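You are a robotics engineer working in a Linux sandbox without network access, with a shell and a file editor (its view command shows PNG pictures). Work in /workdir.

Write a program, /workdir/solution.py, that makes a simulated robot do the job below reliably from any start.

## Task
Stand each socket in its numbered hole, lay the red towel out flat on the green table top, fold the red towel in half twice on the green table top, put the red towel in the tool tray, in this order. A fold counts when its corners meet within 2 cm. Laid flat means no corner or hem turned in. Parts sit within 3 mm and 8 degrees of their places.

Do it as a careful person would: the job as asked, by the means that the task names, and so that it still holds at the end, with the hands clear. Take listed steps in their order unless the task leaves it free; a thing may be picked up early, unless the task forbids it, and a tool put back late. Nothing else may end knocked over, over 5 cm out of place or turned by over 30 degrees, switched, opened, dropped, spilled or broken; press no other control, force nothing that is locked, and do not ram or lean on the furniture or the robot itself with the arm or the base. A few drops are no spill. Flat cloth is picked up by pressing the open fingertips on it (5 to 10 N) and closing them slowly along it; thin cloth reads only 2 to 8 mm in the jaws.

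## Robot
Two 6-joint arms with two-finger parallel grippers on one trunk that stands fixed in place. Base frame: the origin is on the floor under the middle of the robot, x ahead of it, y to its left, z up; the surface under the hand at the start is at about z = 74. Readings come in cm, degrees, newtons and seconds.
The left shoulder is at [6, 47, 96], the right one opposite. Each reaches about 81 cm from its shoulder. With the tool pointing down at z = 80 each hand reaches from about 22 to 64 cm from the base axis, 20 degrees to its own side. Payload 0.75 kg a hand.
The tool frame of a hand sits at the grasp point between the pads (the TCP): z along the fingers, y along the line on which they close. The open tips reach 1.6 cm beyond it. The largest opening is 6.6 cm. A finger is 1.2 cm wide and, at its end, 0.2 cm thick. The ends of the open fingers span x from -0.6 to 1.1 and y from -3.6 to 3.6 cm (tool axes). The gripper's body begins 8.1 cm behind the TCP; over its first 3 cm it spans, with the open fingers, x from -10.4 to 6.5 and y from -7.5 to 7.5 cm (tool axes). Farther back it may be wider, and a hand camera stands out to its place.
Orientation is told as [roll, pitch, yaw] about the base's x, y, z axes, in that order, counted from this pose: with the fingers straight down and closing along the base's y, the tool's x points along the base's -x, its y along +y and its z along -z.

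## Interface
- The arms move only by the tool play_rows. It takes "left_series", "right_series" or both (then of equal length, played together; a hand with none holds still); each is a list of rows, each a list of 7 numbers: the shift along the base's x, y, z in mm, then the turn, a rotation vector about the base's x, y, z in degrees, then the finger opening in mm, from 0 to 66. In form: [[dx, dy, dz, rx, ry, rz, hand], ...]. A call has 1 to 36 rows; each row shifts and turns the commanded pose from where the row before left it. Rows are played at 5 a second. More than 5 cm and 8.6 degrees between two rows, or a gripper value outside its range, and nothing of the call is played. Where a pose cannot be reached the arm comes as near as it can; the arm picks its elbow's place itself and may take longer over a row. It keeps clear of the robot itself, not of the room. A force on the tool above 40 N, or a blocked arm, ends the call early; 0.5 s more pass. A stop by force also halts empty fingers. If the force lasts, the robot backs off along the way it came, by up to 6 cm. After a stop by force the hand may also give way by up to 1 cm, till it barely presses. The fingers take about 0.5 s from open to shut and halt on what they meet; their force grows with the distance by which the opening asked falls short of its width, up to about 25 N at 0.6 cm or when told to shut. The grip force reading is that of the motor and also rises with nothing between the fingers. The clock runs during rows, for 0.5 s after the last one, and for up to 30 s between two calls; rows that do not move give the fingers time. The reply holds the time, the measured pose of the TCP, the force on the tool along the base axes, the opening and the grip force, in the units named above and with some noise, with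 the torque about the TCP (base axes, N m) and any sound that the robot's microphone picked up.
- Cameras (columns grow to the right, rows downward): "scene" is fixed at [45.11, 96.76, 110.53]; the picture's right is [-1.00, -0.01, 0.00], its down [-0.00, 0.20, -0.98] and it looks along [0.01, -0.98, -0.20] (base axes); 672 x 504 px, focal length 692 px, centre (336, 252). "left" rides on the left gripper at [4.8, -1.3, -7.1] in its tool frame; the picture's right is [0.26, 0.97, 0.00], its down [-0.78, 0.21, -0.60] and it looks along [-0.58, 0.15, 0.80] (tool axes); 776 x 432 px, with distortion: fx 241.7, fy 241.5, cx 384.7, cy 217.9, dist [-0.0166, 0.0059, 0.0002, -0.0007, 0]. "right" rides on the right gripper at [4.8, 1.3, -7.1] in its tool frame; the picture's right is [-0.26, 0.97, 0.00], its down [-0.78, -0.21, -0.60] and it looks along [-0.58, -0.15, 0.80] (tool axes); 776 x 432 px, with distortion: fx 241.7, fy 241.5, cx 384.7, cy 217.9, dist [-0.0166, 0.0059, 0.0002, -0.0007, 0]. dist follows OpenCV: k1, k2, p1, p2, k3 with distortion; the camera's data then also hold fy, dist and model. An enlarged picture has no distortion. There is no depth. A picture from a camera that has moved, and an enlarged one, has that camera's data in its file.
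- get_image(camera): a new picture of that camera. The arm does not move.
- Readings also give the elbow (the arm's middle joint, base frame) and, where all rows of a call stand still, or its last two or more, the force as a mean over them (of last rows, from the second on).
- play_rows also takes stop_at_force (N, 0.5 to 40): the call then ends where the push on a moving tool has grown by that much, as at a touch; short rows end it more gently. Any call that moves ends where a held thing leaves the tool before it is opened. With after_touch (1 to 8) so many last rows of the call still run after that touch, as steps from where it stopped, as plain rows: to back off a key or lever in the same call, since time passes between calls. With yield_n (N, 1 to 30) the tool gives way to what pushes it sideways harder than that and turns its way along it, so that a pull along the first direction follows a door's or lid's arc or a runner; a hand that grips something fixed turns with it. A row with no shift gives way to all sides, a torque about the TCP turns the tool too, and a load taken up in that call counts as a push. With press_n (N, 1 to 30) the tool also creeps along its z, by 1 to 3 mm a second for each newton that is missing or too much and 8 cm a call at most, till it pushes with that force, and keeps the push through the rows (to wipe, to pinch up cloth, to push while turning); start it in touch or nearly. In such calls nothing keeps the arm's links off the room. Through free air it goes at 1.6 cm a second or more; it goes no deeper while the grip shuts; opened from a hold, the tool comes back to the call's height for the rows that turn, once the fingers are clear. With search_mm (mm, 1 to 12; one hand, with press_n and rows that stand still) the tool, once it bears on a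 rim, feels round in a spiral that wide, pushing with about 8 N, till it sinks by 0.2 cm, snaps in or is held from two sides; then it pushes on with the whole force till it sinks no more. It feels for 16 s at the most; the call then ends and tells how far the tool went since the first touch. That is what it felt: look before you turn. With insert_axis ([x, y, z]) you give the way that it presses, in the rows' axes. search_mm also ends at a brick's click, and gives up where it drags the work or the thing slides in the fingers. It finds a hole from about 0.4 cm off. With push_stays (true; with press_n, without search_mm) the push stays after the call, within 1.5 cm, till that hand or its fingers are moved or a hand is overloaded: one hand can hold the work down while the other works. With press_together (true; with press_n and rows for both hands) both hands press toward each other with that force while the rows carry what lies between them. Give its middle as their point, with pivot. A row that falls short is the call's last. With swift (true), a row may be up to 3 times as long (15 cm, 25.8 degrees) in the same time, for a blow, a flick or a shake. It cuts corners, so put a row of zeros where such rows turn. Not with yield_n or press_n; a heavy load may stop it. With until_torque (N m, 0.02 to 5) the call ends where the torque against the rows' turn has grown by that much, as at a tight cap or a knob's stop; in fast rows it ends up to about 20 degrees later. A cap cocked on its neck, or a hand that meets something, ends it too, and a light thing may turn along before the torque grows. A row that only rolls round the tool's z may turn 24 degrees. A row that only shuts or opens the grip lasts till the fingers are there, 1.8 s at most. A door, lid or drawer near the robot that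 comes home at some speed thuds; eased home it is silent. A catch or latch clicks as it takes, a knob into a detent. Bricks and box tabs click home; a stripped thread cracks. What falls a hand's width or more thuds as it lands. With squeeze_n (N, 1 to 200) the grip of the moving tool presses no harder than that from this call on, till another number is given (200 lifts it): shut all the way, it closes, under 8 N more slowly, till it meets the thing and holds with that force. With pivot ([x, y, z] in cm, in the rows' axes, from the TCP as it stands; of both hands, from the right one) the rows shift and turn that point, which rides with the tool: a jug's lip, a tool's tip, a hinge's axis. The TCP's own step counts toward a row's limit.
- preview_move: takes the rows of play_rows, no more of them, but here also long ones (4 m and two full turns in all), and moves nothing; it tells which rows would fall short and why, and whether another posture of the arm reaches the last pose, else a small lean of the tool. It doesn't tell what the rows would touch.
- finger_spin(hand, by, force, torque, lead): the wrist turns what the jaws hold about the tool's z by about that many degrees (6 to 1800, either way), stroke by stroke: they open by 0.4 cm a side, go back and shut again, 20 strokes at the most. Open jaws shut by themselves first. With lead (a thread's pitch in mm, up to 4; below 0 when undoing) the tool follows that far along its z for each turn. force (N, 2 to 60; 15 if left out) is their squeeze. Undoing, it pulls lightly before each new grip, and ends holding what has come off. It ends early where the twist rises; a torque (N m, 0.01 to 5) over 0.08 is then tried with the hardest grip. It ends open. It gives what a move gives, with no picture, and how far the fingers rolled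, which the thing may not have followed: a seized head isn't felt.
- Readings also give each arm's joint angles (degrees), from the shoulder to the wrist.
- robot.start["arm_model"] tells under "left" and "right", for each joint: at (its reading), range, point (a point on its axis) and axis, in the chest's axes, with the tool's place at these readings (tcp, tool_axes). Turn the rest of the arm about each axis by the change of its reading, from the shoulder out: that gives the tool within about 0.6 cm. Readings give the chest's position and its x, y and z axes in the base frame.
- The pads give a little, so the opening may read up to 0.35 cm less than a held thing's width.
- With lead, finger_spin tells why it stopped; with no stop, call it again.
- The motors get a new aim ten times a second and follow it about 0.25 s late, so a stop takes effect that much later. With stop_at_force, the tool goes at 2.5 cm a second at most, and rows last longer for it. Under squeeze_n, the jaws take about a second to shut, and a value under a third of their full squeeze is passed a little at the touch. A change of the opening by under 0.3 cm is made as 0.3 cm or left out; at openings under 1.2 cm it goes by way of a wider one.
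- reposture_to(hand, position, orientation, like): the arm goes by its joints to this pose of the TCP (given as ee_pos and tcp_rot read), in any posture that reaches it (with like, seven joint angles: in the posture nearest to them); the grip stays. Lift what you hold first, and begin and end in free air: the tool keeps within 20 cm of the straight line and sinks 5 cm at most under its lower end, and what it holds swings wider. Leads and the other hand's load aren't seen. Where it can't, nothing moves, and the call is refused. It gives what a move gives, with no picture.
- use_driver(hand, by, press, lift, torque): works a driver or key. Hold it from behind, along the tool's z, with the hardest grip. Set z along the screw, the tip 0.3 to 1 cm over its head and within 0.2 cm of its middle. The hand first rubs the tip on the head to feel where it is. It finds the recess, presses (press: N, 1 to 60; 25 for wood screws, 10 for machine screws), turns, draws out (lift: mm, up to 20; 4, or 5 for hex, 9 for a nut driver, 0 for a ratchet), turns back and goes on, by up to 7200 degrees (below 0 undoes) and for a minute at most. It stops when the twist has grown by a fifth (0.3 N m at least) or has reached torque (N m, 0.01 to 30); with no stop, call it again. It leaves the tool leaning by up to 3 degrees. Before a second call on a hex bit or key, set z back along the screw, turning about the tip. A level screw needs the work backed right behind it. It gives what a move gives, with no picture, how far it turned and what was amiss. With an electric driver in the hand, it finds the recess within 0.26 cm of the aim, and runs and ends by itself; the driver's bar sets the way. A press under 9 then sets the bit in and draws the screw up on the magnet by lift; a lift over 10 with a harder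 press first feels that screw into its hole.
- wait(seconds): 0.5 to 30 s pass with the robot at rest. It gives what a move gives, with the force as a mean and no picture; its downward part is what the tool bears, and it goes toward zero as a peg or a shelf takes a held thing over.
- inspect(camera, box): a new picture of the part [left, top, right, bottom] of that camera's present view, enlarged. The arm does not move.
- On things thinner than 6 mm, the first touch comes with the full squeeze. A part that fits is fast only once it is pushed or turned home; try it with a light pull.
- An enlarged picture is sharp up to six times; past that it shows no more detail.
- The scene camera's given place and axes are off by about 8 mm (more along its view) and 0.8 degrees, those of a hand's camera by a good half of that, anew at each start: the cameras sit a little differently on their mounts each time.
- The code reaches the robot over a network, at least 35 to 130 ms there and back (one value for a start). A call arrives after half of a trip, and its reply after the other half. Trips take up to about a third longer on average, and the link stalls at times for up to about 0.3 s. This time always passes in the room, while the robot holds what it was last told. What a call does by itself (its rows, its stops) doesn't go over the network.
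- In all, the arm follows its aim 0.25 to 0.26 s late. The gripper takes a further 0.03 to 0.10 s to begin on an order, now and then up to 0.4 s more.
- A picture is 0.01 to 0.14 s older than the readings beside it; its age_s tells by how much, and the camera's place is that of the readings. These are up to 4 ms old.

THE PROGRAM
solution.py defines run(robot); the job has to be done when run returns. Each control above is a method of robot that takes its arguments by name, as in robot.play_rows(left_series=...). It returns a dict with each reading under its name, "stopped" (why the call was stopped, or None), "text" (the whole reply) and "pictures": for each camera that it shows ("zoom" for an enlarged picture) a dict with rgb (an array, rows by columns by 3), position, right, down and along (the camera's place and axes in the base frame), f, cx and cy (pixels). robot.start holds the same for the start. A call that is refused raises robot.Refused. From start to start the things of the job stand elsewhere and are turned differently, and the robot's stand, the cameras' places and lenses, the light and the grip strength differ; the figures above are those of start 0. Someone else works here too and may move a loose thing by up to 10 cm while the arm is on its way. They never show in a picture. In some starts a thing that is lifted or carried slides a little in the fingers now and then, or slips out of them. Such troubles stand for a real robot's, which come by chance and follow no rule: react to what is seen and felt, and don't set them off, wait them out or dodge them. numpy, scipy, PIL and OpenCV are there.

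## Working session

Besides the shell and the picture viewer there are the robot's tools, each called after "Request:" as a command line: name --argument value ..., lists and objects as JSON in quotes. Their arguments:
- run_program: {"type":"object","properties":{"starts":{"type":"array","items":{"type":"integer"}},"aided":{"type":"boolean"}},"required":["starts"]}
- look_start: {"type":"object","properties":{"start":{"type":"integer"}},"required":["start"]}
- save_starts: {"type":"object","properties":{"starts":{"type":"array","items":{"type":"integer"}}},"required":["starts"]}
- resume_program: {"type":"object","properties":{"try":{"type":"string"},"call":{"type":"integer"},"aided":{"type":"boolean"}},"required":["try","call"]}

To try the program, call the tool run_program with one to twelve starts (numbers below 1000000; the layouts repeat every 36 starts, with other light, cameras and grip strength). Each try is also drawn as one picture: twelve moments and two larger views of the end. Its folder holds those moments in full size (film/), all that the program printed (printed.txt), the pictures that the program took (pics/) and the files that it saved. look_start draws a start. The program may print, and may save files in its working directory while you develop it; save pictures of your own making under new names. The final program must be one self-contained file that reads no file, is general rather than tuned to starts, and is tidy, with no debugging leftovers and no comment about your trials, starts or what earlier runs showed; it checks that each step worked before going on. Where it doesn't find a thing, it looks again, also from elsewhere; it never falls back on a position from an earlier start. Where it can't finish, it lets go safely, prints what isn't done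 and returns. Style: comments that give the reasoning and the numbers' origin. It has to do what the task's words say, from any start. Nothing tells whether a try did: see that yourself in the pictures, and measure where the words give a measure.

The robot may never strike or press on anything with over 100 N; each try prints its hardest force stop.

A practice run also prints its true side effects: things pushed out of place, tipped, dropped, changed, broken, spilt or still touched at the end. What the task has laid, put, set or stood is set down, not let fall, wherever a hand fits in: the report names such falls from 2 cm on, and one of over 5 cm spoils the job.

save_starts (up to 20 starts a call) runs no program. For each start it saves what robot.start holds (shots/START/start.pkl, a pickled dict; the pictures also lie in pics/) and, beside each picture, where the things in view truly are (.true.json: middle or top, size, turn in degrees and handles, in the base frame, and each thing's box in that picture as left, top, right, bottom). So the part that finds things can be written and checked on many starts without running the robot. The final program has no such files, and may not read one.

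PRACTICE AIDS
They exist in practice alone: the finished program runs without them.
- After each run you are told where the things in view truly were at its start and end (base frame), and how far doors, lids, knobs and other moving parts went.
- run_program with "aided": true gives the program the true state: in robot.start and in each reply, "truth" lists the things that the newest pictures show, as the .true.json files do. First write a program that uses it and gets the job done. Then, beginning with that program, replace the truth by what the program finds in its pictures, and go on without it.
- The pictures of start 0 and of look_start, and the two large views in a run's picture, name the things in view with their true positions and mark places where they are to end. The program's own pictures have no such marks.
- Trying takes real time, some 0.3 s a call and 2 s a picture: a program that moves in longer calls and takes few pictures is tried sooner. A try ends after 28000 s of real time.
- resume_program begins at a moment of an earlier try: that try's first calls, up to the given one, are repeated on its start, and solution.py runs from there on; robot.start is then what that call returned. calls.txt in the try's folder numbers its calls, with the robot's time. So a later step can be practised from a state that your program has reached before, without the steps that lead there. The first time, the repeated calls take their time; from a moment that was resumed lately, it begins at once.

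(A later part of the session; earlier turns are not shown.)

```bash
cd /workdir; cat dev/p1_core.py
```

```text
"""Sockets into their block; then the towel: laid flat, folded twice and put in the tray.

Lengths are in cm in the base frame and angles in radians, unless a name says otherwise.
"""
import itertools

import cv2
import numpy as np
from scipy import ndimage, optimize
from scipy.spatial.transform import Rotation

TABLE = 74.0                  # height of the table top (robot description)
UP = np.array([0.0, 0.0, 1.0])
DEG = np.pi / 180
FULL_OPEN = 6.6               # largest opening of the jaws
TIP = 1.6                     # the fingertips reach this far beyond the TCP


class Trouble(Exception):
    """A step cannot be done; the message says which."""


# ---------------------------------------------------------------------------- geometry

def turn(vector):
    """Rotation matrix of a rotation vector."""
    return cv2.Rodrigues(np.asarray(vector, float))[0]


def turn_of(matrix):
    """Rotation vector of a rotation matrix."""
    return Rotation.from_matrix(matrix).as_rotvec()


def about_y(angle):
    c, s = np.cos(angle), np.sin(angle)
    return np.array([[c, 0, s], [0, 1, 0], [-s, 0, c]])


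def about_z(angle):
    c, s = np.cos(angle), np.sin(angle)
    return np.array([[c, -s, 0], [s, c, 0], [0, 0, 1]])


def hand_axes(heading, tilt=0.0):
    """Tool axes with level jaws, the fingers leaning from straight down by tilt toward heading."""
    return about_z(heading) @ about_y(np.pi - tilt)


def wrap(angle):
    return (angle + np.pi) % (2 * np.pi) - np.pi


def norm(vector):
    return np.linalg.norm(vector, axis=-1)


def unit(vector):
    return vector / np.maximum(norm(vector), 1e-9)[..., None]


def direction(angle):
    return np.array([np.cos(angle), np.sin(angle)])


def bearing(vector):
    return np.arctan2(vector[1], vector[0])


def left_of(vector):
    return np.array([-vector[1], vector[0]])


def at_height(points, z):
    """Points of the plan view (x, y), given the height z."""
    points = np.asarray(points, float)[..., :2]
    return np.concatenate([points, np.full(points.shape[:-1] + (1,), z)], -1)


def between(a, b, share):
    """The pose that lies this share of the way from pose a to pose b; a pose is (place, axes)."""
    return a[0] + share * (b[0] - a[0]), turn(share * turn_of(b[1] @ a[1].T)) @ a[1]


# ---------------------------------------------------------------------------- arms

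# Link lengths and the crank in the upper arm, from the joint points of arm_model.
UPPER_ARM, FOREARM, HAND, CRANK = 30.585, 30.0, 19.97, 11.23 * DEG
MOVING_JOINTS = [0, 1, 3, 4, 5, 6]      # the third of the seven joints that are read is a dummy
# Half the dead band of each joint: a joint that turns back stands still until its aim has moved
# by twice this. Measured by stepping the tool to and fro and comparing aim and reading.
DEAD_BAND = np.array([0.12, 1.05, 0.5, 0.05, 0.28, 0.05]) * DEG


class Arm:
    """Kinematics of one arm. Its joint readings are off by constant angles, and its camera sits
    a little off its given place; calibrate() finds both, and all poses here are true ones."""

    def __init__(self, name, start):
        model = start["arm_model"][name]
        self.name = name
        self.side = 1 if name == "left" else -1
        self.shoulder = np.array(model["point"][1]) + start["chest position"]
        self.range = np.array(model["range"])[MOVING_JOINTS] * DEG
        # The left arm counts its three rolling joints the other way round.
        self.signs = np.array([-self.side, 1, 1, -self.side, 1, -self.side])
        self.read = np.array(model["at"])[MOVING_JOINTS] * DEG * self.signs
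        place, axes = self.forward(self.read)
        picture = start["pictures"][name]
        self.given_mount = (axes.T @ (picture["position"] - place), axes.T @ picture_axes(picture))
        self.errors = np.zeros(12)      # joint offsets, then shift and turn of the camera
        self.lead = np.zeros(6)         # how far each joint's aim is ahead of the joint
        self.asked = FULL_OPEN
        self.opening = start[name + "_opening"]
        self.force = np.zeros(3)

    def forward(self, q):
        upper, fore = q[1] + CRANK, q[1] + q[2]
        out = UPPER_ARM * np.sin(upper) + FOREARM * np.sin(fore)
        up = UPPER_ARM * np.cos(upper) + FOREARM * np.cos(fore)
        axes = about_z(q[0]) @ about_y(fore) @ about_z(q[3]) @ about_y(q[4]) @ about_z(q[5])
        wrist = self.shoulder + [out * np.cos(q[0]), out * np.sin(q[0]), up]
        return wrist + HAND * axes[:, 2], axes

    def inverse(self, pose, near=None):
        """Joint angles with the elbow up; a pose out of reach gives a straight elbow."""
        place, axes = pose
        wrist = place - HAND * axes[:, 2] - self.shoulder
        span = norm(wrist)
        bend = np.arccos(np.clip((span ** 2 - UPPER_ARM ** 2 - FOREARM ** 2)
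                                 / (2 * UPPER_ARM * FOREARM), -1, 1))
        upper = (np.arctan2(np.hypot(wrist[0], wrist[1]), wrist[2])
                 - np.arctan2(FOREARM * np.sin(bend), UPPER_ARM + FOREARM * np.cos(bend)))
        waist = bearing(wrist)
        m = (about_z(waist) @ about_y(upper + bend)).T @ axes
        q = np.array([waist, upper - CRANK, bend + CRANK, np.arctan2(m[1, 2], m[0, 2]),
                      np.arccos(np.clip(m[2, 2], -1, 1)), np.arctan2(m[2, 1], -m[2, 0])])
        if near is None:
            return q
        # The wrist has a second, flipped posture; an arm under way stays in the nearer one.
        flipped = q * [1, 1, 1, 1, -1, 1] + [0, 0, 0, np.pi, 0, np.pi]
        return near + min(wrap(q - near), wrap(flipped - near), key=norm)

    def margin(self, pose):
        """The angle by which the joints stay inside their useful ranges at this pose. The elbow
        keeps 14 degrees off straight and the wrist 15, as small steps need large turns there."""
        q = self.inverse(pose) - self.errors[:6]
        low, high = self.range.T.copy()
        low[2], low[4] = CRANK + 14 * DEG, 15 * DEG
        low[3], high[3] = -100 * DEG, 100 * DEG
        return min((q - low).min(), (high - q).min()) - 2 * DEG

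    def pose(self):
        return self.forward(self.read + self.errors[:6])

    def tip(self):
        place, axes = self.pose()
        return place + TIP * axes[:, 2]

    def camera(self, read, errors=None):
        errors = self.errors if errors is None else errors
        place, axes = self.forward(read + errors[:6])
        shift, mount = self.given_mount
        return place + axes @ (shift + errors[6:9]), axes @ turn(errors[9:]) @ mount

    def radial(self, point):
        """The heading from the shoulder to a point."""
        return bearing(np.asarray(point)[:2] - self.shoulder[:2])

    def take(self, reply, aim=None):
        """Note a reply's readings. aim: the joint angles last commanded, where they are known."""
        name = self.name
        axes = Rotation.from_euler("xyz", reply[name + "_tcp_rot"], degrees=True).as_matrix()
        coarse = np.array(reply[name + "_joint angles"])[MOVING_JOINTS] * DEG * self.signs
        fine = self.inverse((np.array(reply[name + "_ee_pos"]), axes @ hand_axes(0)), coarse)
        # The pose is read more finely than the joints, but fixes them badly near a singularity.
        read = fine if np.abs(fine - coarse).max() < 0.4 * DEG else coarse
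        aim = self.read + self.lead if aim is None else aim
        moved = read - self.read
        lead = np.clip(aim - read, -DEAD_BAND, DEAD_BAND)
        self.lead, self.read = lead, read
        self.opening = reply[name + "_opening"]
        self.force = np.array(reply[name + "_wrist_force"])

    def rows(self, poses):
        """Rows that lead through these poses, each joint's aim led across its dead band."""
        joints, lead, rows = self.read, self.lead, []
        before = self.forward(joints + lead)
        for pose in poses:
            goal = self.inverse(pose, joints + self.errors[:6]) - self.errors[:6]
            # A step of a twentieth of the band or more is worth taking up the band for.
            lead = np.clip(lead + 20 * (goal - joints), -DEAD_BAND, DEAD_BAND)
            joints, after = goal, self.forward(goal + lead)
            step = np.r_[10 * (after[0] - before[0]), turn_of(after[1] @ before[1].T) / DEG]
            rows.append((step, joints + lead))
            before = after
        return rows


class Rig:
    """The robot: moves, grips and pictures, all in true poses."""

    def __init__(self, robot):
        self.robot = robot
        self.left, self.right = Arm("left", robot.start), Arm("right", robot.start)
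        self.arms = (self.left, self.right)

    def play(self, rows, openings, **options):
        """Play rows ({arm: [(step, aim), ...]}) with an opening for each; True if none stopped."""
        count = len(next(iter(rows.values())))
        for first in range(0, count, 36):
            part = slice(first, first + 36)
            series = {arm.name + "_series": [[*map(float, step), 10 * float(opening)] for
                                             (step, _), opening in zip(rows[arm][part], openings[arm][part])]
                      for arm in rows}
            reply = self.robot.play_rows(**series, **options)
            for arm in self.arms:
                arm.take(reply, rows[arm][part][-1][1] if arm in rows else None)
            for arm in rows:
                arm.asked = openings[arm][part][-1]
            if reply["stopped"] or any("out of reach" in key for key in reply):
                return False
        return True

    def move(self, paths, speed=16.0, openings=None, rest=0, **options):
        """Move arms together along their waypoints ({arm: [pose, ...]}, equally many), at up to
        speed (cm/s), easing in and out; then stand for rest rows."""
        paths = {arm: [arm.pose()] + list(path) for arm, path in paths.items()}
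        # Legs are timed by the slower hand; 30 degrees a second stays inside a row's limit.
        legs = np.max([[max(norm(b[0] - a[0]) / speed, norm(turn_of(b[1] @ a[1].T)) / (30 * DEG))
                        for a, b in zip(path, path[1:])] for path in paths.values()], axis=0)
        marks = np.r_[0, np.cumsum(legs + 1e-6)]
        count = int(np.ceil(marks[-1] * 5))
        pace = np.ones(1) if count <= 1 else np.r_[0.5, np.ones(count - 1), 0.35]
        where = np.interp(np.cumsum(pace) / pace.sum() * marks[-1], marks, np.arange(len(marks)))
        where = np.r_[where, np.full(rest, where[-1])]
        legs = np.minimum(where.astype(int), len(marks) - 2)
        rows = {arm: arm.rows([between(path[i], path[i + 1], w - i) for i, w in zip(legs, where)])
                for arm, path in paths.items()}
        rows = within_row_limits(rows)
        count = len(next(iter(rows.values())))
        openings = {arm: [(openings or {}).get(arm, arm.asked)] * count for arm in paths}
        return self.play(rows, openings, **options)

    def go(self, arm, *path, opening=None, **options):
        return self.move({arm: path}, openings=None if opening is None else {arm: opening}, **options)

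    def settle(self, goals, within=0.15, tries=3):
        """Correct what friction left of the last move, until each TCP is at its goal."""
        for _ in range(tries):
            off = {arm: [goal] for arm, goal in goals.items() if norm(arm.pose()[0] - goal[0]) > within}
            if not off:
                return True
            self.move(off, speed=5)
        return all(norm(arm.pose()[0] - goal[0]) <= 2 * within for arm, goal in goals.items())

    def jaws(self, openings, **options):
        """Stand still and take the jaws through these openings ({arm: [cm, ...]})."""
        rows = {arm: [(np.zeros(6), arm.read + arm.lead)] * len(steps) for arm, steps in openings.items()}
        return self.play(rows, openings, **options)

    def look(self, arm):
        return View(self.robot.get_image(camera=arm.name)["pictures"][arm.name], arm)


def within_row_limits(rows):
    """Split the rows that would pass the limit of 5 cm and 8.6 degrees."""
    split = {arm: [] for arm in rows}
    for group in zip(*rows.values()):
        parts = 1 + int(max(max(norm(step[:3]) / 49, norm(step[3:]) / 8.5) for step, _ in group))
        for arm, (step, aim) in zip(rows, group):
            split[arm] += [(step / parts, aim)] * parts
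    return split


# ---------------------------------------------------------------------------- pictures

def picture_axes(picture):
    u, _, vt = np.linalg.svd(np.array([picture["right"], picture["down"], picture["along"]]).T)
    return u @ vt


class Plan:
    """A grid over the table, onto which pictures are redrawn as if seen from straight above.
    Rows run along x and columns along y."""

    def __init__(self, low, high, cell):
        self.low, self.cell = np.array(low, float), cell
        self.points = np.stack(np.meshgrid(np.arange(low[0], high[0], cell),
                                           np.arange(low[1], high[1], cell), indexing="ij"), -1)

    @classmethod
    def around(cls, centre, radius, cell):
        return cls(np.asarray(centre)[:2] - radius, np.asarray(centre)[:2] + radius, cell)

    def place(self, row_column):
        return self.low + self.cell * np.asarray(row_column, float)

    def sample(self, image, points):
        index = (np.asarray(points)[..., :2] - self.low) / self.cell
        return ndimage.map_coordinates(image.astype(np.float32), np.moveaxis(index, -1, 0), order=1)


class View:
    """A hand camera's picture. It keeps the joint readings, so its pose follows the calibration."""

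    def __init__(self, picture, arm):
        self.arm, self.rgb, self.opening = arm, picture["rgb"], arm.opening
        self.focal = np.array([picture["f"], picture.get("fy", picture["f"])])
        self.centre = np.array([picture["cx"], picture["cy"]])
        self.dist = np.array(picture.get("dist", np.zeros(5)), float)
        shift, mount = arm.given_mount
        axes = picture_axes(picture) @ mount.T
        self.read = arm.inverse((picture["position"] - axes @ shift, axes), arm.read)

    def pose(self):
        return self.arm.camera(self.read)

    def pixels(self, points):
        """Where points appear; those behind the camera are put far outside the picture."""
        place, axes = self.pose()
        local = (points - place) @ axes
        depth = np.maximum(local[..., 2], 1e-3)
        x, y = local[..., 0] / depth, local[..., 1] / depth
        r2 = np.minimum(x * x + y * y, 6)
        k1, k2, p1, p2, k3 = self.dist
        gain = 1 + r2 * (k1 + r2 * (k2 + r2 * k3))
        bent = np.stack([x * gain + 2 * p1 * x * y + p2 * (r2 + 2 * x * x),
                         y * gain + 2 * p2 * x * y + p1 * (r2 + 2 * y * y)], -1)
        return np.where(local[..., 2:] > 0.5, bent * self.focal + self.centre, -1e4)

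    def sights(self, pixels):
        """Lines of sight through pixels, in the camera's axes, with depth 1."""
        matrix = np.array([[self.focal[0], 0, self.centre[0]], [0, self.focal[1], self.centre[1]], [0, 0, 1]])
        flat = cv2.undistortPoints(np.array(pixels, float).reshape(-1, 1, 2), matrix, self.dist)
        return at_height(flat.reshape(-1, 2), 1.0)

    def from_above(self, plan, z, image=None):
        """The picture (or an image of its size) redrawn on the level z."""
        pixels = self.pixels(at_height(plan.points, z)).astype(np.float32)
        return cv2.remap(self.rgb if image is None else image, pixels, None, cv2.INTER_LINEAR)

    def colours(self):
        """Hue in degrees (-180 to 180, red at 0), saturation and brightness (0 to 1)."""
        smooth = cv2.GaussianBlur(self.rgb, (0, 0), 0.8).astype(np.float32) / 255
        hue, saturation, value = cv2.split(cv2.cvtColor(smooth, cv2.COLOR_RGB2HSV))
        return np.where(hue > 180, hue - 360, hue), saturation, value

    def green(self):
        hue, saturation, value = self.colours()
        return ((hue > 75) | (hue < -175)) & (saturation > 0.16) & (value > 0.07)


def disc(radius):
    size = 2 * int(round(radius)) + 1
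    return cv2.getStructuringElement(cv2.MORPH_ELLIPSE, (size, size))


# ---------------------------------------------------------------------------- calibration

def table_marks(view):
    """Stains of the table top in a view: their places, lines of sight and SIFT descriptors."""
    camera = view.pose()[0]
    # Beyond 2.4 times the camera's height (25 degrees above the table) the stains smear.
    reach = min(2.4 * (camera[2] - TABLE), 50)
    plan = Plan.around(camera, reach, 0.15)
    green = view.from_above(plan, TABLE, view.green().astype(np.uint8))
    green = cv2.morphologyEx(green, cv2.MORPH_CLOSE, disc(3)) & (norm(plan.points - camera[:2]) < reach)
    green = cv2.erode(green, disc(4))
    weight = green.astype(np.float32)
    light = np.log(view.from_above(plan, TABLE)[..., 1].astype(np.float32) + 5)
    # Taking out the local mean takes out shadows and the exposure.
    light -= cv2.blur(light * weight, (35, 35)) / (cv2.blur(weight, (35, 35)) + 1e-3)
    image = np.clip(128 + 400 * light * weight, 0, 255).astype(np.uint8)
    keys, descriptors = cv2.SIFT_create(1200, contrastThreshold=0.02).detectAndCompute(image, green)
    if len(keys) < 12:
        return None
    places = plan.place([key.pt[::-1] for key in keys])
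    return places, view.sights(view.pixels(at_height(places, TABLE))), descriptors


def shared_marks(a, b):
    """Lines of sight of up to 60 stains that two views both show."""
    pairs = np.array([(m.queryIdx, m.trainIdx) for m, n in cv2.BFMatcher().knnMatch(a[2], b[2], k=2)
                      if m.distance < 0.8 * n.distance]).reshape(-1, 2)
    # 6 degrees of error in both views part a stain's two places by less than 14 cm.
    pairs = pairs[norm(a[0][pairs[:, 0]] - b[0][pairs[:, 1]]) < 14]
    if len(pairs) < 12:
        return None
    _, good = cv2.findHomography(a[0][pairs[:, 0]], b[0][pairs[:, 1]], cv2.RANSAC, 0.25)
    if good is None or good.sum() < 12:
        return None
    pairs = pairs[good.ravel() > 0]
    pairs = pairs[np.linspace(0, len(pairs) - 1, min(60, len(pairs))).astype(int)]
    return a[1][pairs[:, 0]], b[1][pairs[:, 1]]


class Calibration:
    """Finds both arms' errors: with the right ones, every stain of the table top lies at one and
    the same place in all pictures that show it."""

    # Expected sizes of the errors, from the robot description: joints, camera shift, camera turn.
    SPREAD = np.tile([3 * DEG] * 6 + [0.6] * 3 + [0.5 * DEG] * 3, 2)

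    def __init__(self, rig):
        self.arms, self.views, self.marks, self.links = rig.arms, [], [], []
        self.doubt = np.diag(self.SPREAD ** 2)

    def add(self, view):
        marks = table_marks(view)
        if marks is None:
            return
        for other, known in enumerate(self.marks):
            shared = shared_marks(marks, known)
            if shared is not None:
                self.links.append((len(self.views), other, *shared))
        self.views.append(view)
        self.marks.append(marks)

    def misfit(self, errors):
        """In pixels, how far each stain seen in one view falls from where the other view has it."""
        own = dict(zip(self.arms, errors.reshape(2, 12)))
        poses = [view.arm.camera(view.read, own[view.arm]) for view in self.views]
        misses = []
        for i, j, a, b in self.links:
            for (p, axes), (q, other_axes), here, there in ((poses[i], poses[j], a, b), (poses[j], poses[i], b, a)):
                rays = here @ axes.T
                local = (p + rays * (TABLE - p[2]) / rays[:, 2:] - q) @ other_axes
                misses.append(local[:, :2] / local[:, 2:] - there[:, :2])
        return np.concatenate(misses) * self.views[0].focal[0]

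    def solve(self):
        """Gauss-Newton steps that trust large misses less and less; gives the median miss."""
        if not self.links:
            return np.inf
        errors = np.concatenate([arm.errors for arm in self.arms])
        for _ in range(10):
            miss = self.misfit(errors)
            scale = max(1.0, 2 * np.median(norm(miss)))
            weight = np.repeat(1 / (1 + (norm(miss) / scale) ** 2), 2)
            slopes = np.array([(self.misfit(errors + step) - miss).ravel() / 1e-3
                               for step in np.diag(1e-3 * self.SPREAD)])
            normal = (slopes * weight) @ slopes.T + np.eye(24)
            step = np.linalg.solve(normal, slopes @ (weight * miss.ravel()) + errors / self.SPREAD)
            errors = errors - step * self.SPREAD
            if np.abs(step).max() < 0.01:
                break
        for arm, own in zip(self.arms, errors.reshape(2, 12)):
            arm.errors = own
        self.doubt = np.linalg.inv(normal) * np.outer(self.SPREAD, self.SPREAD)
        return np.median(norm(self.misfit(errors)))
```

```bash
cd /workdir; cat dev/devlib.py dev/t_cal.py dev/mont.py dev/e3.py dev/x0.py; cat tab.py; python3 tab.py | head -80; cat shots/0/pics/000_scene.true.json | head -150
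```

```text
import pickle, numpy as np, cv2, json, glob, os
def loadpic(f):
    d=json.load(open(f[:-4]+'.json')); d={k:(np.array(v,float) if isinstance(v,list) else v) for k,v in d.items()}
    d['rgb']=cv2.imread(f)[:,:,::-1].copy(); return d
def start(s): return pickle.load(open(f'/workdir/shots/{s}/start.pkl','rb'))
class Fake:
    def __init__(s,st): s.start=st
def true(s):
    th={}
    for c in ('scene','right','left'):
        for t in json.load(open(f'/workdir/shots/{s%36}/pics/000_{c}.true.json'))['things']: th[t['name']]=t
    return th
from p1_core import *
from devlib import *
import time
np.set_printoptions(precision=2,suppress=True,linewidth=200)
for s in (23,10):
    rig=Rig(Fake(start(s))); st=rig.robot.start
    for a in rig.arms: print(a.forward(a.read)[0]-st[a.name+'_ee_pos'], a.given_mount[0])
    L=pickle.load(open(f'/workdir/runs/006_start{s}/log.pkl','rb')); fs=sorted(f for f in glob.glob(f'/workdir/runs/006_start{s}/pics/*t.png') if '/000' not in f)
    V=[]
    for n,a,r in L:
        if n=='get_image': V.append(View(loadpic(fs[len(V)]),getattr(rig,a['camera'])))
        else:
            for arm in rig.arms: arm.take(r)
    ref=None
    for sub in (range(0,39),[0,2,4,9,11,12,13,25,26,27,28,29],[1,3,10,14,15,16,30,31,32,33],[0,3,6,17,18,19,20,34,35,36,37,38]):
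        for a in rig.arms: a.errors=np.zeros(12)
        t=time.time(); c=Calibration(rig)
        for i in sub: c.add(V[i])
        t1=time.time(); m=c.solve(); 
        P=np.array([v.arm.forward(v.read+v.arm.errors[:6])[0] for v in V]); C=np.array([v.pose()[0] for v in V])
        if ref is None: ref=P,C
        print(s,len(sub),'miss %.2f t %.1f %.1f'%(m,t1-t,time.time()-t1),'tcp dev',np.abs(P-ref[0]).max(0),'cam dev',np.abs(C-ref[1]).max(0),'tcp-cam',np.abs(P-C-ref[0]+ref[1]).max(0))
        if len(sub)>20:
            for a in rig.arms: print('   ',a.errors[:6]/DEG,a.errors[6:9],a.errors[9:]/DEG)
            pickle.dump([a.errors for a in rig.arms],open(f'err_{s}.pkl','wb'))
import cv2,numpy as np,sys,os
def mont(files,out,cols=3,w=640,labels=None):
    ims=[]
    for j,f in enumerate(files):
        i=cv2.imread(f) if isinstance(f,str) else f
        i=cv2.resize(i,(w,int(round(w*i.shape[0]/i.shape[1]))),interpolation=cv2.INTER_AREA if i.shape[1]>w else cv2.INTER_CUBIC)
        l=labels[j] if labels else (os.path.basename(f)[:-4] if isinstance(f,str) else str(j))
        cv2.putText(i,l,(5,18),0,0.6,(0,255,255),2); ims.append(i)
    rows=[]
    for r in range(0,len(ims),cols):
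        row=ims[r:r+cols]; h=max(i.shape[0] for i in row)
        row=[np.pad(i,((0,h-i.shape[0]),(0,0),(0,0))) for i in row]
        row+= [np.zeros_like(row[0])]*(cols-len(row)); rows.append(np.hstack(row))
    cv2.imwrite(out,np.vstack(rows),[cv2.IMWRITE_JPEG_QUALITY,90] if out.endswith('jpg') else [])
if __name__=='__main__':
    mont(sys.argv[4:],sys.argv[1],int(sys.argv[2]),int(sys.argv[3]))
SH={'right':np.array([6,-47.]),'left':np.array([6,47.])}
def az(h,p): d=np.array(p[:2])-SH[h]; return np.degrees(np.arctan2(d[1],d[0]))
def run(robot):
    x=X(robot); rng=np.random.default_rng(0)
    x.go('left',[32,30,100],tool(-20))
    for p,t,s in [([45,-45,95],-25,0),([38,-47,95],-15,30),([55,-50,92],-25,0),([58,-50,88],-10,0),([55,-51,88],0,60),([58,-51,86],20,0),([45,-47,86],20,-30),([36,-40,86],20,0),([36,-54,87],0,0),([66,-48,86],25,0),([60,-30,88],10,0)]:
        x.go('right',p,tool(az('right',p),t,s),hold=2); x.show('right'); x.pic('right')
    x.go('right',[52,-50,86],tool(0,20),hold=2)
    for ax in range(3):
        for d in [.2]*4+[-.2]*9+[.2]*7:
            p=x.cmd['right'][0].copy(); p[ax]+=d; x.go('right',p); x.show('right','step')
    x.go('right',[45,-20,95],tool(30,0))
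    P=[]
    for i in range(14):
        while 1:
            r=rng.uniform(35,62); a=rng.uniform(35,70); p=[6+r*np.cos(np.radians(a)),-47+r*np.sin(np.radians(a)),rng.uniform(81,98)]; t=rng.uniform(-15,30)
            if p[0]>34 and np.hypot(r-20*np.sin(np.radians(t)),p[2]+20*np.cos(np.radians(t))-96)<57 and (p[1]>3 or p[2]>88): break
        s=rng.uniform(-70,70); P.append((p,t,s))
        x.go('right',[p[0],p[1],max(p[2],88)],tool(a,t,s)); x.go('right',p,hold=1); x.show('right'); x.pic('right')
    x.go('right',[35,-30,100],tool(20))
    for p,t,s in P:
        p=[p[0],-p[1],p[2] if p[1]<-3 else max(p[2],88)]
        x.go('left',[p[0],p[1],max(p[2],88)],tool(az('left',p),t,-s)); x.go('left',p,hold=1); x.show('left'); x.pic('left')
    dump()
import numpy as np, cv2, time, pickle, os, sys
from scipy.spatial.transform import Rotation as Rot
R0 = np.diag([-1.0, 1.0, -1.0])
def rpy2R(rpy): return Rot.from_euler('xyz', rpy, degrees=True).as_matrix() @ R0
def R2rpy(R): return Rot.from_matrix(R @ R0).as_euler('xyz', degrees=True)
def tool(yaw, tilt=0.0, spin=0.0):
    return (Rot.from_euler('z', yaw, degrees=True) * Rot.from_euler('y', -tilt, degrees=True) * Rot.from_euler('z', spin, degrees=True)).as_matrix() @ R0
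LOG=[]
class X:
    def __init__(s, robot):
        s.r=robot; s.last=robot.start
        s.cmd={h:[np.array(s.last[h+'_ee_pos'],float), rpy2R(s.last[h+'_tcp_rot'])] for h in('left','right')}
        s.open={h:min(66.,s.last[h+'_opening']*10+0.1) for h in('left','right')}
        s.t0=time.time()
    def pose(s,h): return np.array(s.last[h+'_ee_pos'],float), rpy2R(s.last[h+'_tcp_rot'])
    def call(s,name,**k):
        t=time.time()
        r=getattr(s.r,name)(**k)
        if 'left_ee_pos' in r: s.last=r
        LOG.append((name,k,{a:(b if a!='pictures' else {c:{d:e for d,e in p.items() if d!='rgb'} for c,p in b.items()}) for a,b in r.items()}))
        s.dt=time.time()-t
        return r
    def show(s,h,tag=''):
        r=s.last
        print(tag,h,'t',r['t'],'wall %.1f'%(time.time()-s.t0),'cmd',s.cmd[h][0].round(2),R2rpy(s.cmd[h][1]).round(1),'pos',r[h+'_ee_pos'],r[h+'_tcp_rot'],'F',r[h+'_wrist_force'],'op',r[h+'_opening'],r[h+'_gripper_force'],'q',r[h+'_joint angles'],r['stopped'])
    def rows(s,h,p,R,n,op):
        p0,R0_=s.cmd[h]
        d=(np.array(p,float)-p0)*10/n; w=Rot.from_matrix(R@R0_.T).as_rotvec(degrees=True)/n
        return [[*map(float,d),*map(float,w),float(op)] for _ in range(n)]
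    def move(s,goals,step=3.0,turn=7.0,hold=0,**k):
        n=1
        G={}
        for h,g in goals.items():
            p,R,op=g
            p=s.cmd[h][0] if p is None else np.array(p,float); R=s.cmd[h][1] if R is None else R; op=s.open[h] if op is None else op
            G[h]=(p,R,op)
            n=max(n,int(np.ceil(np.linalg.norm(p-s.cmd[h][0])/step)),int(np.ceil(np.degrees(Rot.from_matrix(R@s.cmd[h][1].T).magnitude())/turn)))
        ser={h:s.rows(h,G[h][0],G[h][1],n,G[h][2])+[[0,0,0,0,0,0,float(G[h][2])]]*hold for h in G}
        for i in range(0,n+hold,36):
            r=s.call('play_rows',**{h+'_series':v[i:i+36] for h,v in ser.items()},**k)
            if r['stopped']: break
        for h in G:
            s.cmd[h]=[G[h][0],G[h][1]]; s.open[h]=G[h][2]
        return r
    def go(s,h,p=None,R=None,op=None,**k): return s.move({h:(p,R,op)},**k)
    def pic(s,c): return s.call('get_image',camera=c)['pictures'][c]
def truth(r,name):
    for t in r['truth']:
        if t['name']==name: return t
def dump(): pickle.dump(LOG,open('log.pkl','wb'))
import json,pickle,numpy as np
for s in range(36):
    th={}
    for c in ('scene','right','left'):
        for t in json.load(open(f'shots/{s}/pics/000_{c}.true.json'))['things']: th[t['name']]=t
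    st=pickle.load(open(f'shots/{s}/start.pkl','rb'))
    print('==',s,'L',st['left_ee_pos'],'R',st['right_ee_pos'],'scene',st['pictures']['scene']['position'], 'sh',st['arm_model']['left']['point'][1],st['chest position'])
    for n,t in th.items():
        if 'millimetre' in n: continue
        if n=='tray': continue
        print('   ',n,{k:v for k,v in t.items() if k not in('name','box','tilt','corners')})
    print('   ',[(n.split()[0],t['centre'][:2],t['size'][0]) for n,t in th.items() if 'millimetre' in n])
== 0 L [35.34, -0.99, 95.45] R [33.07, -37.47, 104.89] scene [ 45.11  96.76 110.53] sh [6.0, 47.0, 0.0] [-0.0, 0.0, 96.01]
    socket block {'centre': [77.5, -44.6, 75.3], 'size': [24.0, 6.2, 2.6], 'yaw': 77.0, 'foot_top_z': [74.0, 76.6]}
    red towel {'centre': [54.6, -22.7, 75.8], 'top_z': 79.2, 'own_corners': [[49.1, -19.0, 74.1], [43.8, -29.2, 75.4], [61.3, -28.1, 74.1], [65.0, -9.6, 74.1]], 'lies_open': 0.32}
    green table top {'top': [65.0, 7.7, 74.0], 'size': [142.6, 68.0], 'yaw': 90.0}
    tool tray {'centre': [47.4, -46.9, 75.1], 'size': [28.5, 22.5, 2.2], 'yaw': -2.0, 'foot_top_z': [74.0, 76.2]}
    [('thirteen', [54.6, -42.2], 2.2), ('seventeen', [38.7, -52.1], 2.4), ('nineteen', [46.9, -46.9], 2.7), ('twenty-two', [54.2, -52.6], 3.1), ('twenty-seven', [39.6, -41.6], 3.7)]
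== 1 L [28.89, -2.06, 100.11] R [28.86, -39.88, 105.7] scene [ 88.84  84.59 108.16] sh [6.0, 47.0, 0.0] [0.02, -0.0, 96.02]
    socket block {'centre': [65.6, -42.7, 75.3], 'size': [24.0, 6.2, 2.6], 'yaw': -29.0, 'foot_top_z': [74.0, 76.6]}
    red towel {'centre': [47.9, -16.1, 75.8], 'top_z': 80.7, 'own_corners': [[44.8, -13.4, 74.1], [38.8, -23.4, 77.6], [44.0, -22.3, 75.7], [63.0, -10.2, 74.1]], 'lies_open': 0.29}
    green table top {'top': [60.0, 7.7, 74.0], 'size': [142.6, 68.0], 'yaw': 90.0}
    tool tray {'centre': [38.9, -46.7, 75.1], 'size': [28.5, 22.5, 2.2], 'yaw': -86.0, 'foot_top_z': [74.0, 76.2]}
    [('thirteen', [44.3, -53.4], 2.2), ('seventeen', [32.9, -38.6], 2.4), ('nineteen', [38.8, -46.2], 2.7), ('twenty-two', [33.8, -54.0], 3.1), ('twenty-seven', [43.4, -38.4], 3.7)]
== 2 L [28.55, -4.66, 95.35] R [33.69, -42.41, 102.22] scene [ 35.34  97.17 109.18] sh [6.0, 47.0, 0.0] [-0.01, -0.01, 96.0]
    socket block {'centre': [64.3, -48.0, 75.3], 'size': [24.0, 6.2, 2.6], 'yaw': -59.0, 'foot_top_z': [74.0, 76.6]}
    red towel {'centre': [49.4, -16.1, 75.6], 'top_z': 79.3, 'own_corners': [[45.2, -17.6, 74.1], [44.3, -26.8, 77.6], [50.2, -27.5, 74.1], [59.7, -5.2, 74.1]], 'lies_open': 0.29}
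    green table top {'top': [60.0, 7.7, 74.0], 'size': [142.6, 68.0], 'yaw': 90.0}
    tool tray {'centre': [41.8, -48.2, 75.1], 'size': [28.5, 22.5, 2.2], 'yaw': -90.0, 'foot_top_z': [74.0, 76.2]}
    [('thirteen', [46.8, -55.2], 2.2), ('seventeen', [36.4, -39.6], 2.4), ('nineteen', [41.8, -47.7], 2.7), ('twenty-two', [36.3, -55.1], 3.1), ('twenty-seven', [46.9, -40.2], 3.7)]
== 3 L [35.43, -1.27, 95.77] R [35.62, -47.31, 102.53] scene [ 79.69 119.38 139.51] sh [6.0, 47.0, 0.0] [0.0, -0.01, 96.0]
    socket block {'centre': [72.7, -42.4, 75.3], 'size': [24.0, 6.2, 2.6], 'yaw': 158.0, 'foot_top_z': [74.0, 76.6]}
    red towel {'centre': [46.3, -16.9, 75.9], 'top_z': 81.0, 'own_corners': [[43.7, -12.4, 74.1], [35.2, -22.7, 77.5], [46.1, -32.2, 74.1], [60.1, -9.3, 74.1]], 'lies_open': 0.34}
    green table top {'top': [60.0, 7.7, 74.0], 'size': [142.6, 68.0], 'yaw': 90.0}
    tool tray {'centre': [39.5, -47.0, 75.1], 'size': [28.5, 22.5, 2.2], 'yaw': -91.0, 'foot_top_z': [74.0, 76.2]}
    [('thirteen', [44.3, -54.1], 2.2), ('seventeen', [34.1, -38.4], 2.4), ('nineteen', [39.5, -46.5], 2.7), ('twenty-two', [33.8, -53.9], 3.1), ('twenty-seven', [44.6, -39.1], 3.7)]
== 4 L [28.73, -3.5, 95.54] R [36.92, -42.45, 98.88] scene [ 73.72  84.15 128.88] sh [6.0, 47.0, 0.0] [0.02, -0.0, 96.01]
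    socket block {'centre': [73.0, -40.4, 75.3], 'size': [24.0, 6.2, 2.6], 'yaw': -86.0, 'foot_top_z': [74.0, 76.6]}
    red towel {'centre': [50.0, -18.5, 75.8], 'top_z': 80.4, 'own_corners': [[46.1, -19.2, 74.1], [46.7, -30.9, 77.6], [51.9, -28.3, 74.7], [57.9, -5.7, 74.1]], 'lies_open': 0.28}
    green table top {'top': [60.0, 7.7, 74.0], 'size': [142.6, 68.0], 'yaw': 90.0}
    tool tray {'centre': [39.6, -46.3, 75.1], 'size': [28.5, 22.5, 2.2], 'yaw': -89.0, 'foot_top_z': [74.0, 76.2]}
    [('thirteen', [44.8, -53.2], 2.2), ('seventeen', [34.0, -37.9], 2.4), ('nineteen', [39.6, -45.8], 2.7), ('twenty-two', [34.3, -53.4], 3.1), ('twenty-seven', [44.5, -38.2], 3.7)]
== 5 L [28.66, -4.04, 95.49] R [34.73, -48.31, 104.56] scene [ 56.48  92.89 109.1 ] sh [6.0, 47.0, 0.0] [0.0, 0.01, 95.99]
    socket block {'centre': [71.2, -38.2, 75.3], 'size': [24.0, 6.2, 2.6], 'yaw': 97.0, 'foot_top_z': [74.0, 76.6]}
    red towel {'centre': [45.0, -16.9, 75.7], 'top_z': 80.5, 'own_corners': [[41.6, -14.8, 74.1], [36.0, -25.2, 77.6], [47.6, -31.8, 74.1], [57.1, -9.3, 74.1]], 'lies_open': 0.33}
    green table top {'top': [60.0, 7.7, 74.0], 'size': [142.6, 68.0], 'yaw': 90.0}
    tool tray {'centre': [40.5, -47.3, 75.1], 'size': [28.5, 22.5, 2.2], 'yaw': -95.0, 'foot_top_z': [74.0, 76.2]}
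    [('thirteen', [44.8, -54.8], 2.2), ('seventeen', [35.8, -38.4], 2.4), ('nineteen', [40.5, -46.8], 2.7), ('twenty-two', [34.4, -53.8], 3.1), ('twenty-seven', [46.2, -39.8], 3.7)]
== 6 L [28.87, -1.96, 95.61] R [32.45, -41.92, 99.31] scene [ 58.48  93.63 124.69] sh [6.0, 47.0, 0.0] [0.02, -0.0, 96.0]
    socket block {'centre': [74.9, -44.3, 75.3], 'size': [24.0, 6.2, 2.6], 'yaw': -121.0, 'foot_top_z': [74.0, 76.6]}
    red towel {'centre': [42.1, -18.2, 75.8], 'top_z': 80.1, 'own_corners': [[38.1, -17.3, 74.1], [37.5, -29.8, 77.6], [47.8, -28.0, 74.1], [47.9, -4.2, 74.1]], 'lies_open': 0.28}
    green table top {'top': [60.0, 7.7, 74.0], 'size': [142.6, 68.0], 'yaw': 90.0}
    tool tray {'centre': [38.2, -48.3, 75.1], 'size': [28.5, 22.5, 2.2], 'yaw': -89.0, 'foot_top_z': [74.0, 76.2]}
    [('thirteen', [43.3, -55.2], 2.2), ('seventeen', [32.6, -39.9], 2.4), ('nineteen', [38.2, -47.8], 2.7), ('twenty-two', [32.8, -55.4], 3.1), ('twenty-seven', [43.1, -40.2], 3.7)]
== 7 L [28.64, -4.08, 95.51] R [32.1, -40.96, 106.4] scene [ 62.2   93.11 122.53] sh [6.0, 47.0, 0.0] [-0.0, -0.02, 96.0]
    socket block {'centre': [70.8, -50.0, 75.3], 'size': [24.0, 6.2, 2.6], 'yaw': -9.0, 'foot_top_z': [74.0, 76.6]}
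    red towel {'centre': [52.0, -18.2, 75.7], 'top_z': 80.0, 'own_corners': [[48.9, -14.5, 74.1], [42.7, -25.5, 77.6], [48.4, -27.0, 74.1], [63.8, -10.9, 74.1]], 'lies_open': 0.28}
    green table top {'top': [60.0, 7.7, 74.0], 'size': [142.6, 68.0], 'yaw': 90.0}
    tool tray {'centre': [39.2, -47.3, 75.1], 'size': [28.5, 22.5, 2.2], 'yaw': -88.0, 'foot_top_z': [74.0, 76.2]}
    [('thirteen', [44.4, -54.2], 2.2), ('seventeen', [33.4, -39.0], 2.4), ('nineteen', [39.1, -46.8], 2.7), ('twenty-two', [33.9, -54.5], 3.1), ('twenty-seven', [43.9, -39.2], 3.7)]
== 8 L [28.86, -1.98, 95.51] R [38.26, -45.65, 100.83] scene [ 28.45  95.03 121.75] sh [6.0, 47.0, 0.0] [-0.0, 0.01, 96.0]
    socket block {'centre': [69.4, -48.0, 75.3], 'size': [24.0, 6.2, 2.6], 'yaw': -57.0, 'foot_top_z': [74.0, 76.6]}
    red towel {'centre': [45.8, -18.3, 75.7], 'top_z': 80.6, 'own_corners': [[42.1, -18.7, 74.1], [43.0, -29.8, 77.7], [50.4, -27.5, 75.0], [50.7, -4.1, 74.1]], 'lies_open': 0.3}
    green table top {'top': [60.0, 7.7, 74.0], 'size': [142.6, 68.0], 'yaw': 90.0}
    tool tray {'centre': [39.8, -48.1, 75.1], 'size': [28.5, 22.5, 2.2], 'yaw': -90.0, 'foot_top_z': [74.0, 76.2]}
    [('thirteen', [44.9, -55.0], 2.2), ('seventeen', [34.3, -39.6], 2.4), ('nineteen', [39.8, -47.6], 2.7), ('twenty-two', [34.4, -55.1], 3.1), ('twenty-seven', [44.8, -40.0], 3.7)]
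== 9 L [28.84, -2.46, 95.51] R [30.57, -37.02, 99.39] scene [ 57.64  87.7  131.91] sh [6.0, 47.0, 0.0] [-0.0, -0.01, 96.01]
    socket block {'centre': [66.2, -45.8, 75.3], 'size': [24.0, 6.2, 2.6], 'yaw': 101.0, 'foot_top_z': [74.0, 76.6]}
    red towel {'centre': [43.6, -18.0, 75.7], 'top_z': 80.8, 'own_corners': [[38.8, -16.4, 74.1], [37.6, -28.6, 76.8], [48.3, -28.0, 74.1], [48.2, -4.9, 74.1]], 'lies_open': 0.29}
    green table top {'top': [60.0, 7.7, 74.0], 'size': [142.6, 68.0], 'yaw': 90.0}
    tool tray {'centre': [41.6, -48.5, 75.1], 'size': [28.5, 22.5, 2.2], 'yaw': -89.0, 'foot_top_z': [74.0, 76.2]}
    [('thirteen', [46.7, -55.4], 2.2), ('seventeen', [36.0, -40.1], 2.4), ('nineteen', [41.6, -48.0], 2.7), ('twenty-two', [36.2, -55.6], 3.1), ('twenty-seven', [46.5, -40.4], 3.7)]
== 10 L [35.29, -1.96, 95.44] R [36.66, -45.49, 108.39] scene [ 89.39 113.06 144.49] sh [6.0, 47.0, 0.0] [0.01, 0.01, 96.0]
    socket block {'centre': [60.7, -48.3, 75.3], 'size': [24.0, 6.2, 2.6], 'yaw': 83.0, 'foot_top_z': [74.0, 76.6]}
    red towel {'centre': [49.5, -15.2, 75.6], 'top_z': 79.8, 'own_corners': [[45.2, -15.3, 74.1], [44.5, -27.1, 77.7], [51.0, -25.3, 74.1], [59.6, -4.9, 74.1]], 'lies_open': 0.29}
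    green table top {'top': [60.0, 7.7, 74.0], 'size': [142.6, 68.0], 'yaw': 90.0}
    tool tray {'centre': [39.7, -47.9, 75.1], 'size': [28.5, 22.5, 2.2], 'yaw': -86.0, 'foot_top_z': [74.0, 76.2]}
    [('thirteen', [45.2, -54.5], 2.2), ('seventeen', [33.5, -39.8], 2.4), ('nineteen', [39.6, -47.4], 2.7), ('twenty-two', [34.7, -55.2], 3.1), ('twenty-seven', [44.1, -39.5], 3.7)]
== 11 L [28.93, -1.73, 98.82] R [27.85, -38.53, 101.3] scene [ 64.98  97.   106.74] sh [6.0, 47.0, 0.0] [-0.01, -0.02, 95.98]
    socket block {'centre': [76.1, -42.7, 75.3], 'size': [24.0, 6.2, 2.6], 'yaw': 139.0, 'foot_top_z': [74.0, 76.6]}
    red towel {'centre': [46.4, -16.0, 75.8], 'top_z': 80.1, 'own_corners': [[43.3, -13.4, 74.1], [37.8, -24.6, 77.6], [44.4, -24.0, 75.4], [61.9, -9.2, 74.1]], 'lies_open': 0.32}
    green table top {'top': [60.0, 7.7, 74.0], 'size': [142.6, 68.0], 'yaw': 90.0}
    tool tray {'centre': [38.8, -46.2, 75.1], 'size': [28.5, 22.5, 2.2], 'yaw': -89.0, 'foot_top_z': [74.0, 76.2]}
    [('thirteen', [43.9, -53.2], 2.2), ('seventeen', [33.2, -37.8], 2.4), ('nineteen', [38.8, -45.7], 2.7), ('twenty-two', [33.4, -53.3], 3.1), ('twenty-seven', [43.7, -38.2], 3.7)]
== 12 L [35.43, -1.77, 95.76] R [34.53, -40.78, 106.38] scene [ 46.87  89.71 124.94] sh [6.0, 47.0, 0.0] [0.0, -0.03, 95.99]
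    socket block {'centre': [71.5, -37.3, 75.3], 'size': [24.0, 6.2, 2.6], 'yaw': -97.0, 'foot_top_z': [74.0, 76.6]}
    red towel {'centre': [45.3, -16.0, 75.8], 'top_z': 80.4, 'own_corners': [[42.0, -15.8, 74.1], [40.5, -27.1, 77.6], [47.6, -26.2, 74.1], [54.5, -3.7, 74.1]], 'lies_open': 0.29}
    green table top {'top': [60.0, 7.7, 74.0], 'size': [142.6, 68.0], 'yaw': 90.0}
    tool tray {'centre': [43.9, -47.2, 75.1], 'size': [28.5, 22.5, 2.2], 'yaw': -94.0, 'foot_top_z': [74.0, 76.2]}
    [('thirteen', [48.5, -54.5], 2.2), ('seventeen', [39.0, -38.4], 2.4), ('nineteen', [44.0, -46.7], 2.7), ('twenty-two', [38.0, -53.9], 3.1), ('twenty-seven', [49.4, -39.6], 3.7)]
== 13 L [28.59, -4.35, 95.46] R [35.17, -34.8, 98.73] scene [ 67.66  88.49 129.79] sh [6.0, 47.0, 0.0] [0.01, -0.02, 96.01]
    socket block {'centre': [76.6, -41.0, 75.3], 'size': [24.0, 6.2, 2.6], 'yaw': 9.0, 'foot_top_z': [74.0, 76.6]}
{"time_s": 0.0, "things": [{"name": "socket block", "centre": [77.5, -44.6, 75.3], "size": [24.0, 6.2, 2.6], "yaw": 77.0, "tilt": 0, "foot_top_z": [74.0, 76.6], "box": [149, 261, 227, 301]}, {"name": "thirteen millimetre socket", "centre": [54.6, -42.2, 76.3], "size": [2.2, 2.2, 3.8], "yaw": -2.0, "tilt": 0, "foot_top_z": [74.4, 78.2], "box": [294, 267, 304, 285]}, {"name": "seventeen millimetre socket", "centre": [38.7, -52.1, 76.3], "size": [2.4, 2.4, 3.8], "yaw": -2.0, "tilt": 0, "foot_top_z": [74.4, 78.2], "box": [368, 257, 380, 268]}, {"name": "nineteen millimetre socket", "centre": [46.9, -46.9, 76.3], "size": [2.7, 2.7, 3.8], "yaw": -2.0, "tilt": 0, "foot_top_z": [74.4, 78.2], "box": [330, 262, 343, 282]}, {"name": "twenty-two millimetre socket", "centre": [54.2, -52.6, 76.3], "size": [3.1, 3.1, 3.8], "yaw": -2.0, "tilt": 0, "foot_top_z": [74.4, 78.2], "box": [297,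 256, 311, 276]}, {"name": "twenty-seven millimetre socket", "centre": [39.6, -41.6, 76.3], "size": [3.7, 3.7, 3.8], "yaw": -2.0, "tilt": 0, "foot_top_z": [74.4, 78.2], "box": [363, 267, 381, 286]}, {"name": "red towel", "centre": [54.6, -22.7, 75.8], "corners": [[43.8, -29.2, 75.4], [65.6, -30.9, 75.8], [65.0, -9.6, 74.1], [45.7, -19.7, 74.9]], "top_z": 79.2, "own_corners": [[49.1, -19.0, 74.1], [43.8, -29.2, 75.4], [61.3, -28.1, 74.1], [65.0, -9.6, 74.1]], "lies_open": 0.32, "box": [212, 280, 351, 339]}, {"name": "green table top", "top": [65.0, 7.7, 74.0], "size": [142.6, 68.0], "yaw": 90.0}, {"name": "tray", "top": [47.4, -46.9, 74.4], "size": [27.9, 21.9], "yaw": -2.0}, {"name": "tool tray", "centre": [47.4, -46.9, 75.1], "size": [28.5, 22.5, 2.2], "yaw": -2.0, "tilt": 0, "foot_top_z": [74.0, 76.2], "box": [263, 261, 404, 296]}]}Traceback (most recent call last):
  File "/workdir/tab.py", line 12, in <module>
    print('   ',[(n.split()[0],t['centre'][:2],t['size'][0]) for n,t in th.items() if 'millimetre' in n])
    ~~~~~^^^^^^^^^^^^^^^^^^^^^^^^^^^^^^^^^^^^^^^^^^^^^^^^^^^^^^^^^^^^^^^^^^^^^^^^^^^^^^^^^^^^^^^^^^^^^^^^
BrokenPipeError: [Errno 32] Broken pipe
```

View /workdir/start0/pics/000_scene.png

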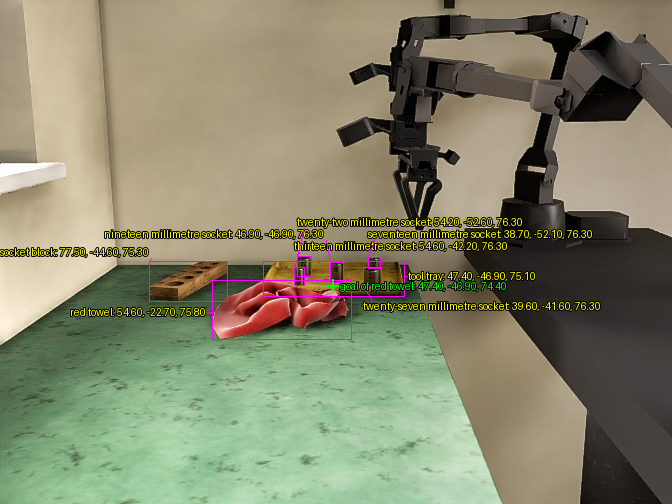

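View /workdir/start0/pics/000_right.png

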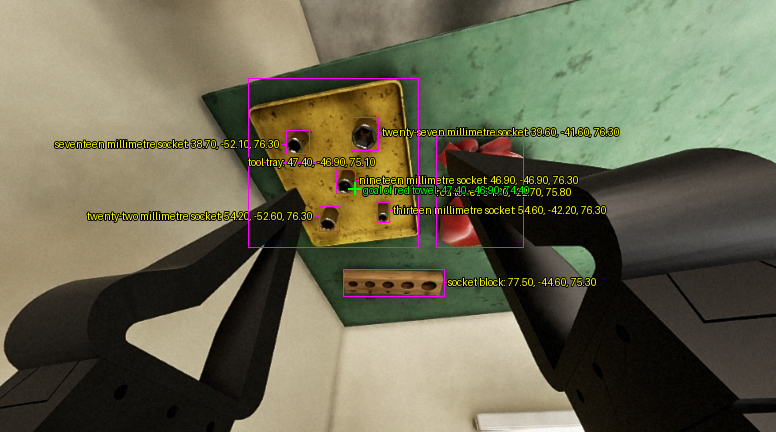

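```bash
cd /workdir; ls runs/006_start10/pics | head -30; python3 dev/mont.py v/m1.jpg 3 776 runs/006_start10/pics/0{01,03,04,05,06,07,08,10,11}_right.png 2>&1 | tail -3; ls runs/006_start10/pics/*png | wc -l
```

```text
000_left.json
000_left.png
000_right.json
000_right.png
000_scene.json
000_scene.png
004_right.json
004_right.png
006_right.json
006_right.png
008_right.json
008_right.png
011_right.json
011_right.png
013_right.json
013_right.png
016_right.json
016_right.png
018_right.json
018_right.png
020_right.json
020_right.png
023_right.json
023_right.png
025_right.json
025_right.png
028_right.json
028_right.png
104_right.json
104_right.png
    i=cv2.resize(i,(w,int(round(w*i.shape[0]/i.shape[1]))),interpolation=cv2.INTER_AREA if i.shape[1]>w else cv2.INTER_CUBIC)
                                  ^^^^^^^
AttributeError: 'NoneType' object has no attribute 'shape'
42
```

```bash
cd /workdir; python3 dev/mont.py v/m1.jpg 2 776 runs/006_start10/pics/0{04,08,11,13,16,18,20,25}_right.png
```

```text
(no output)
```

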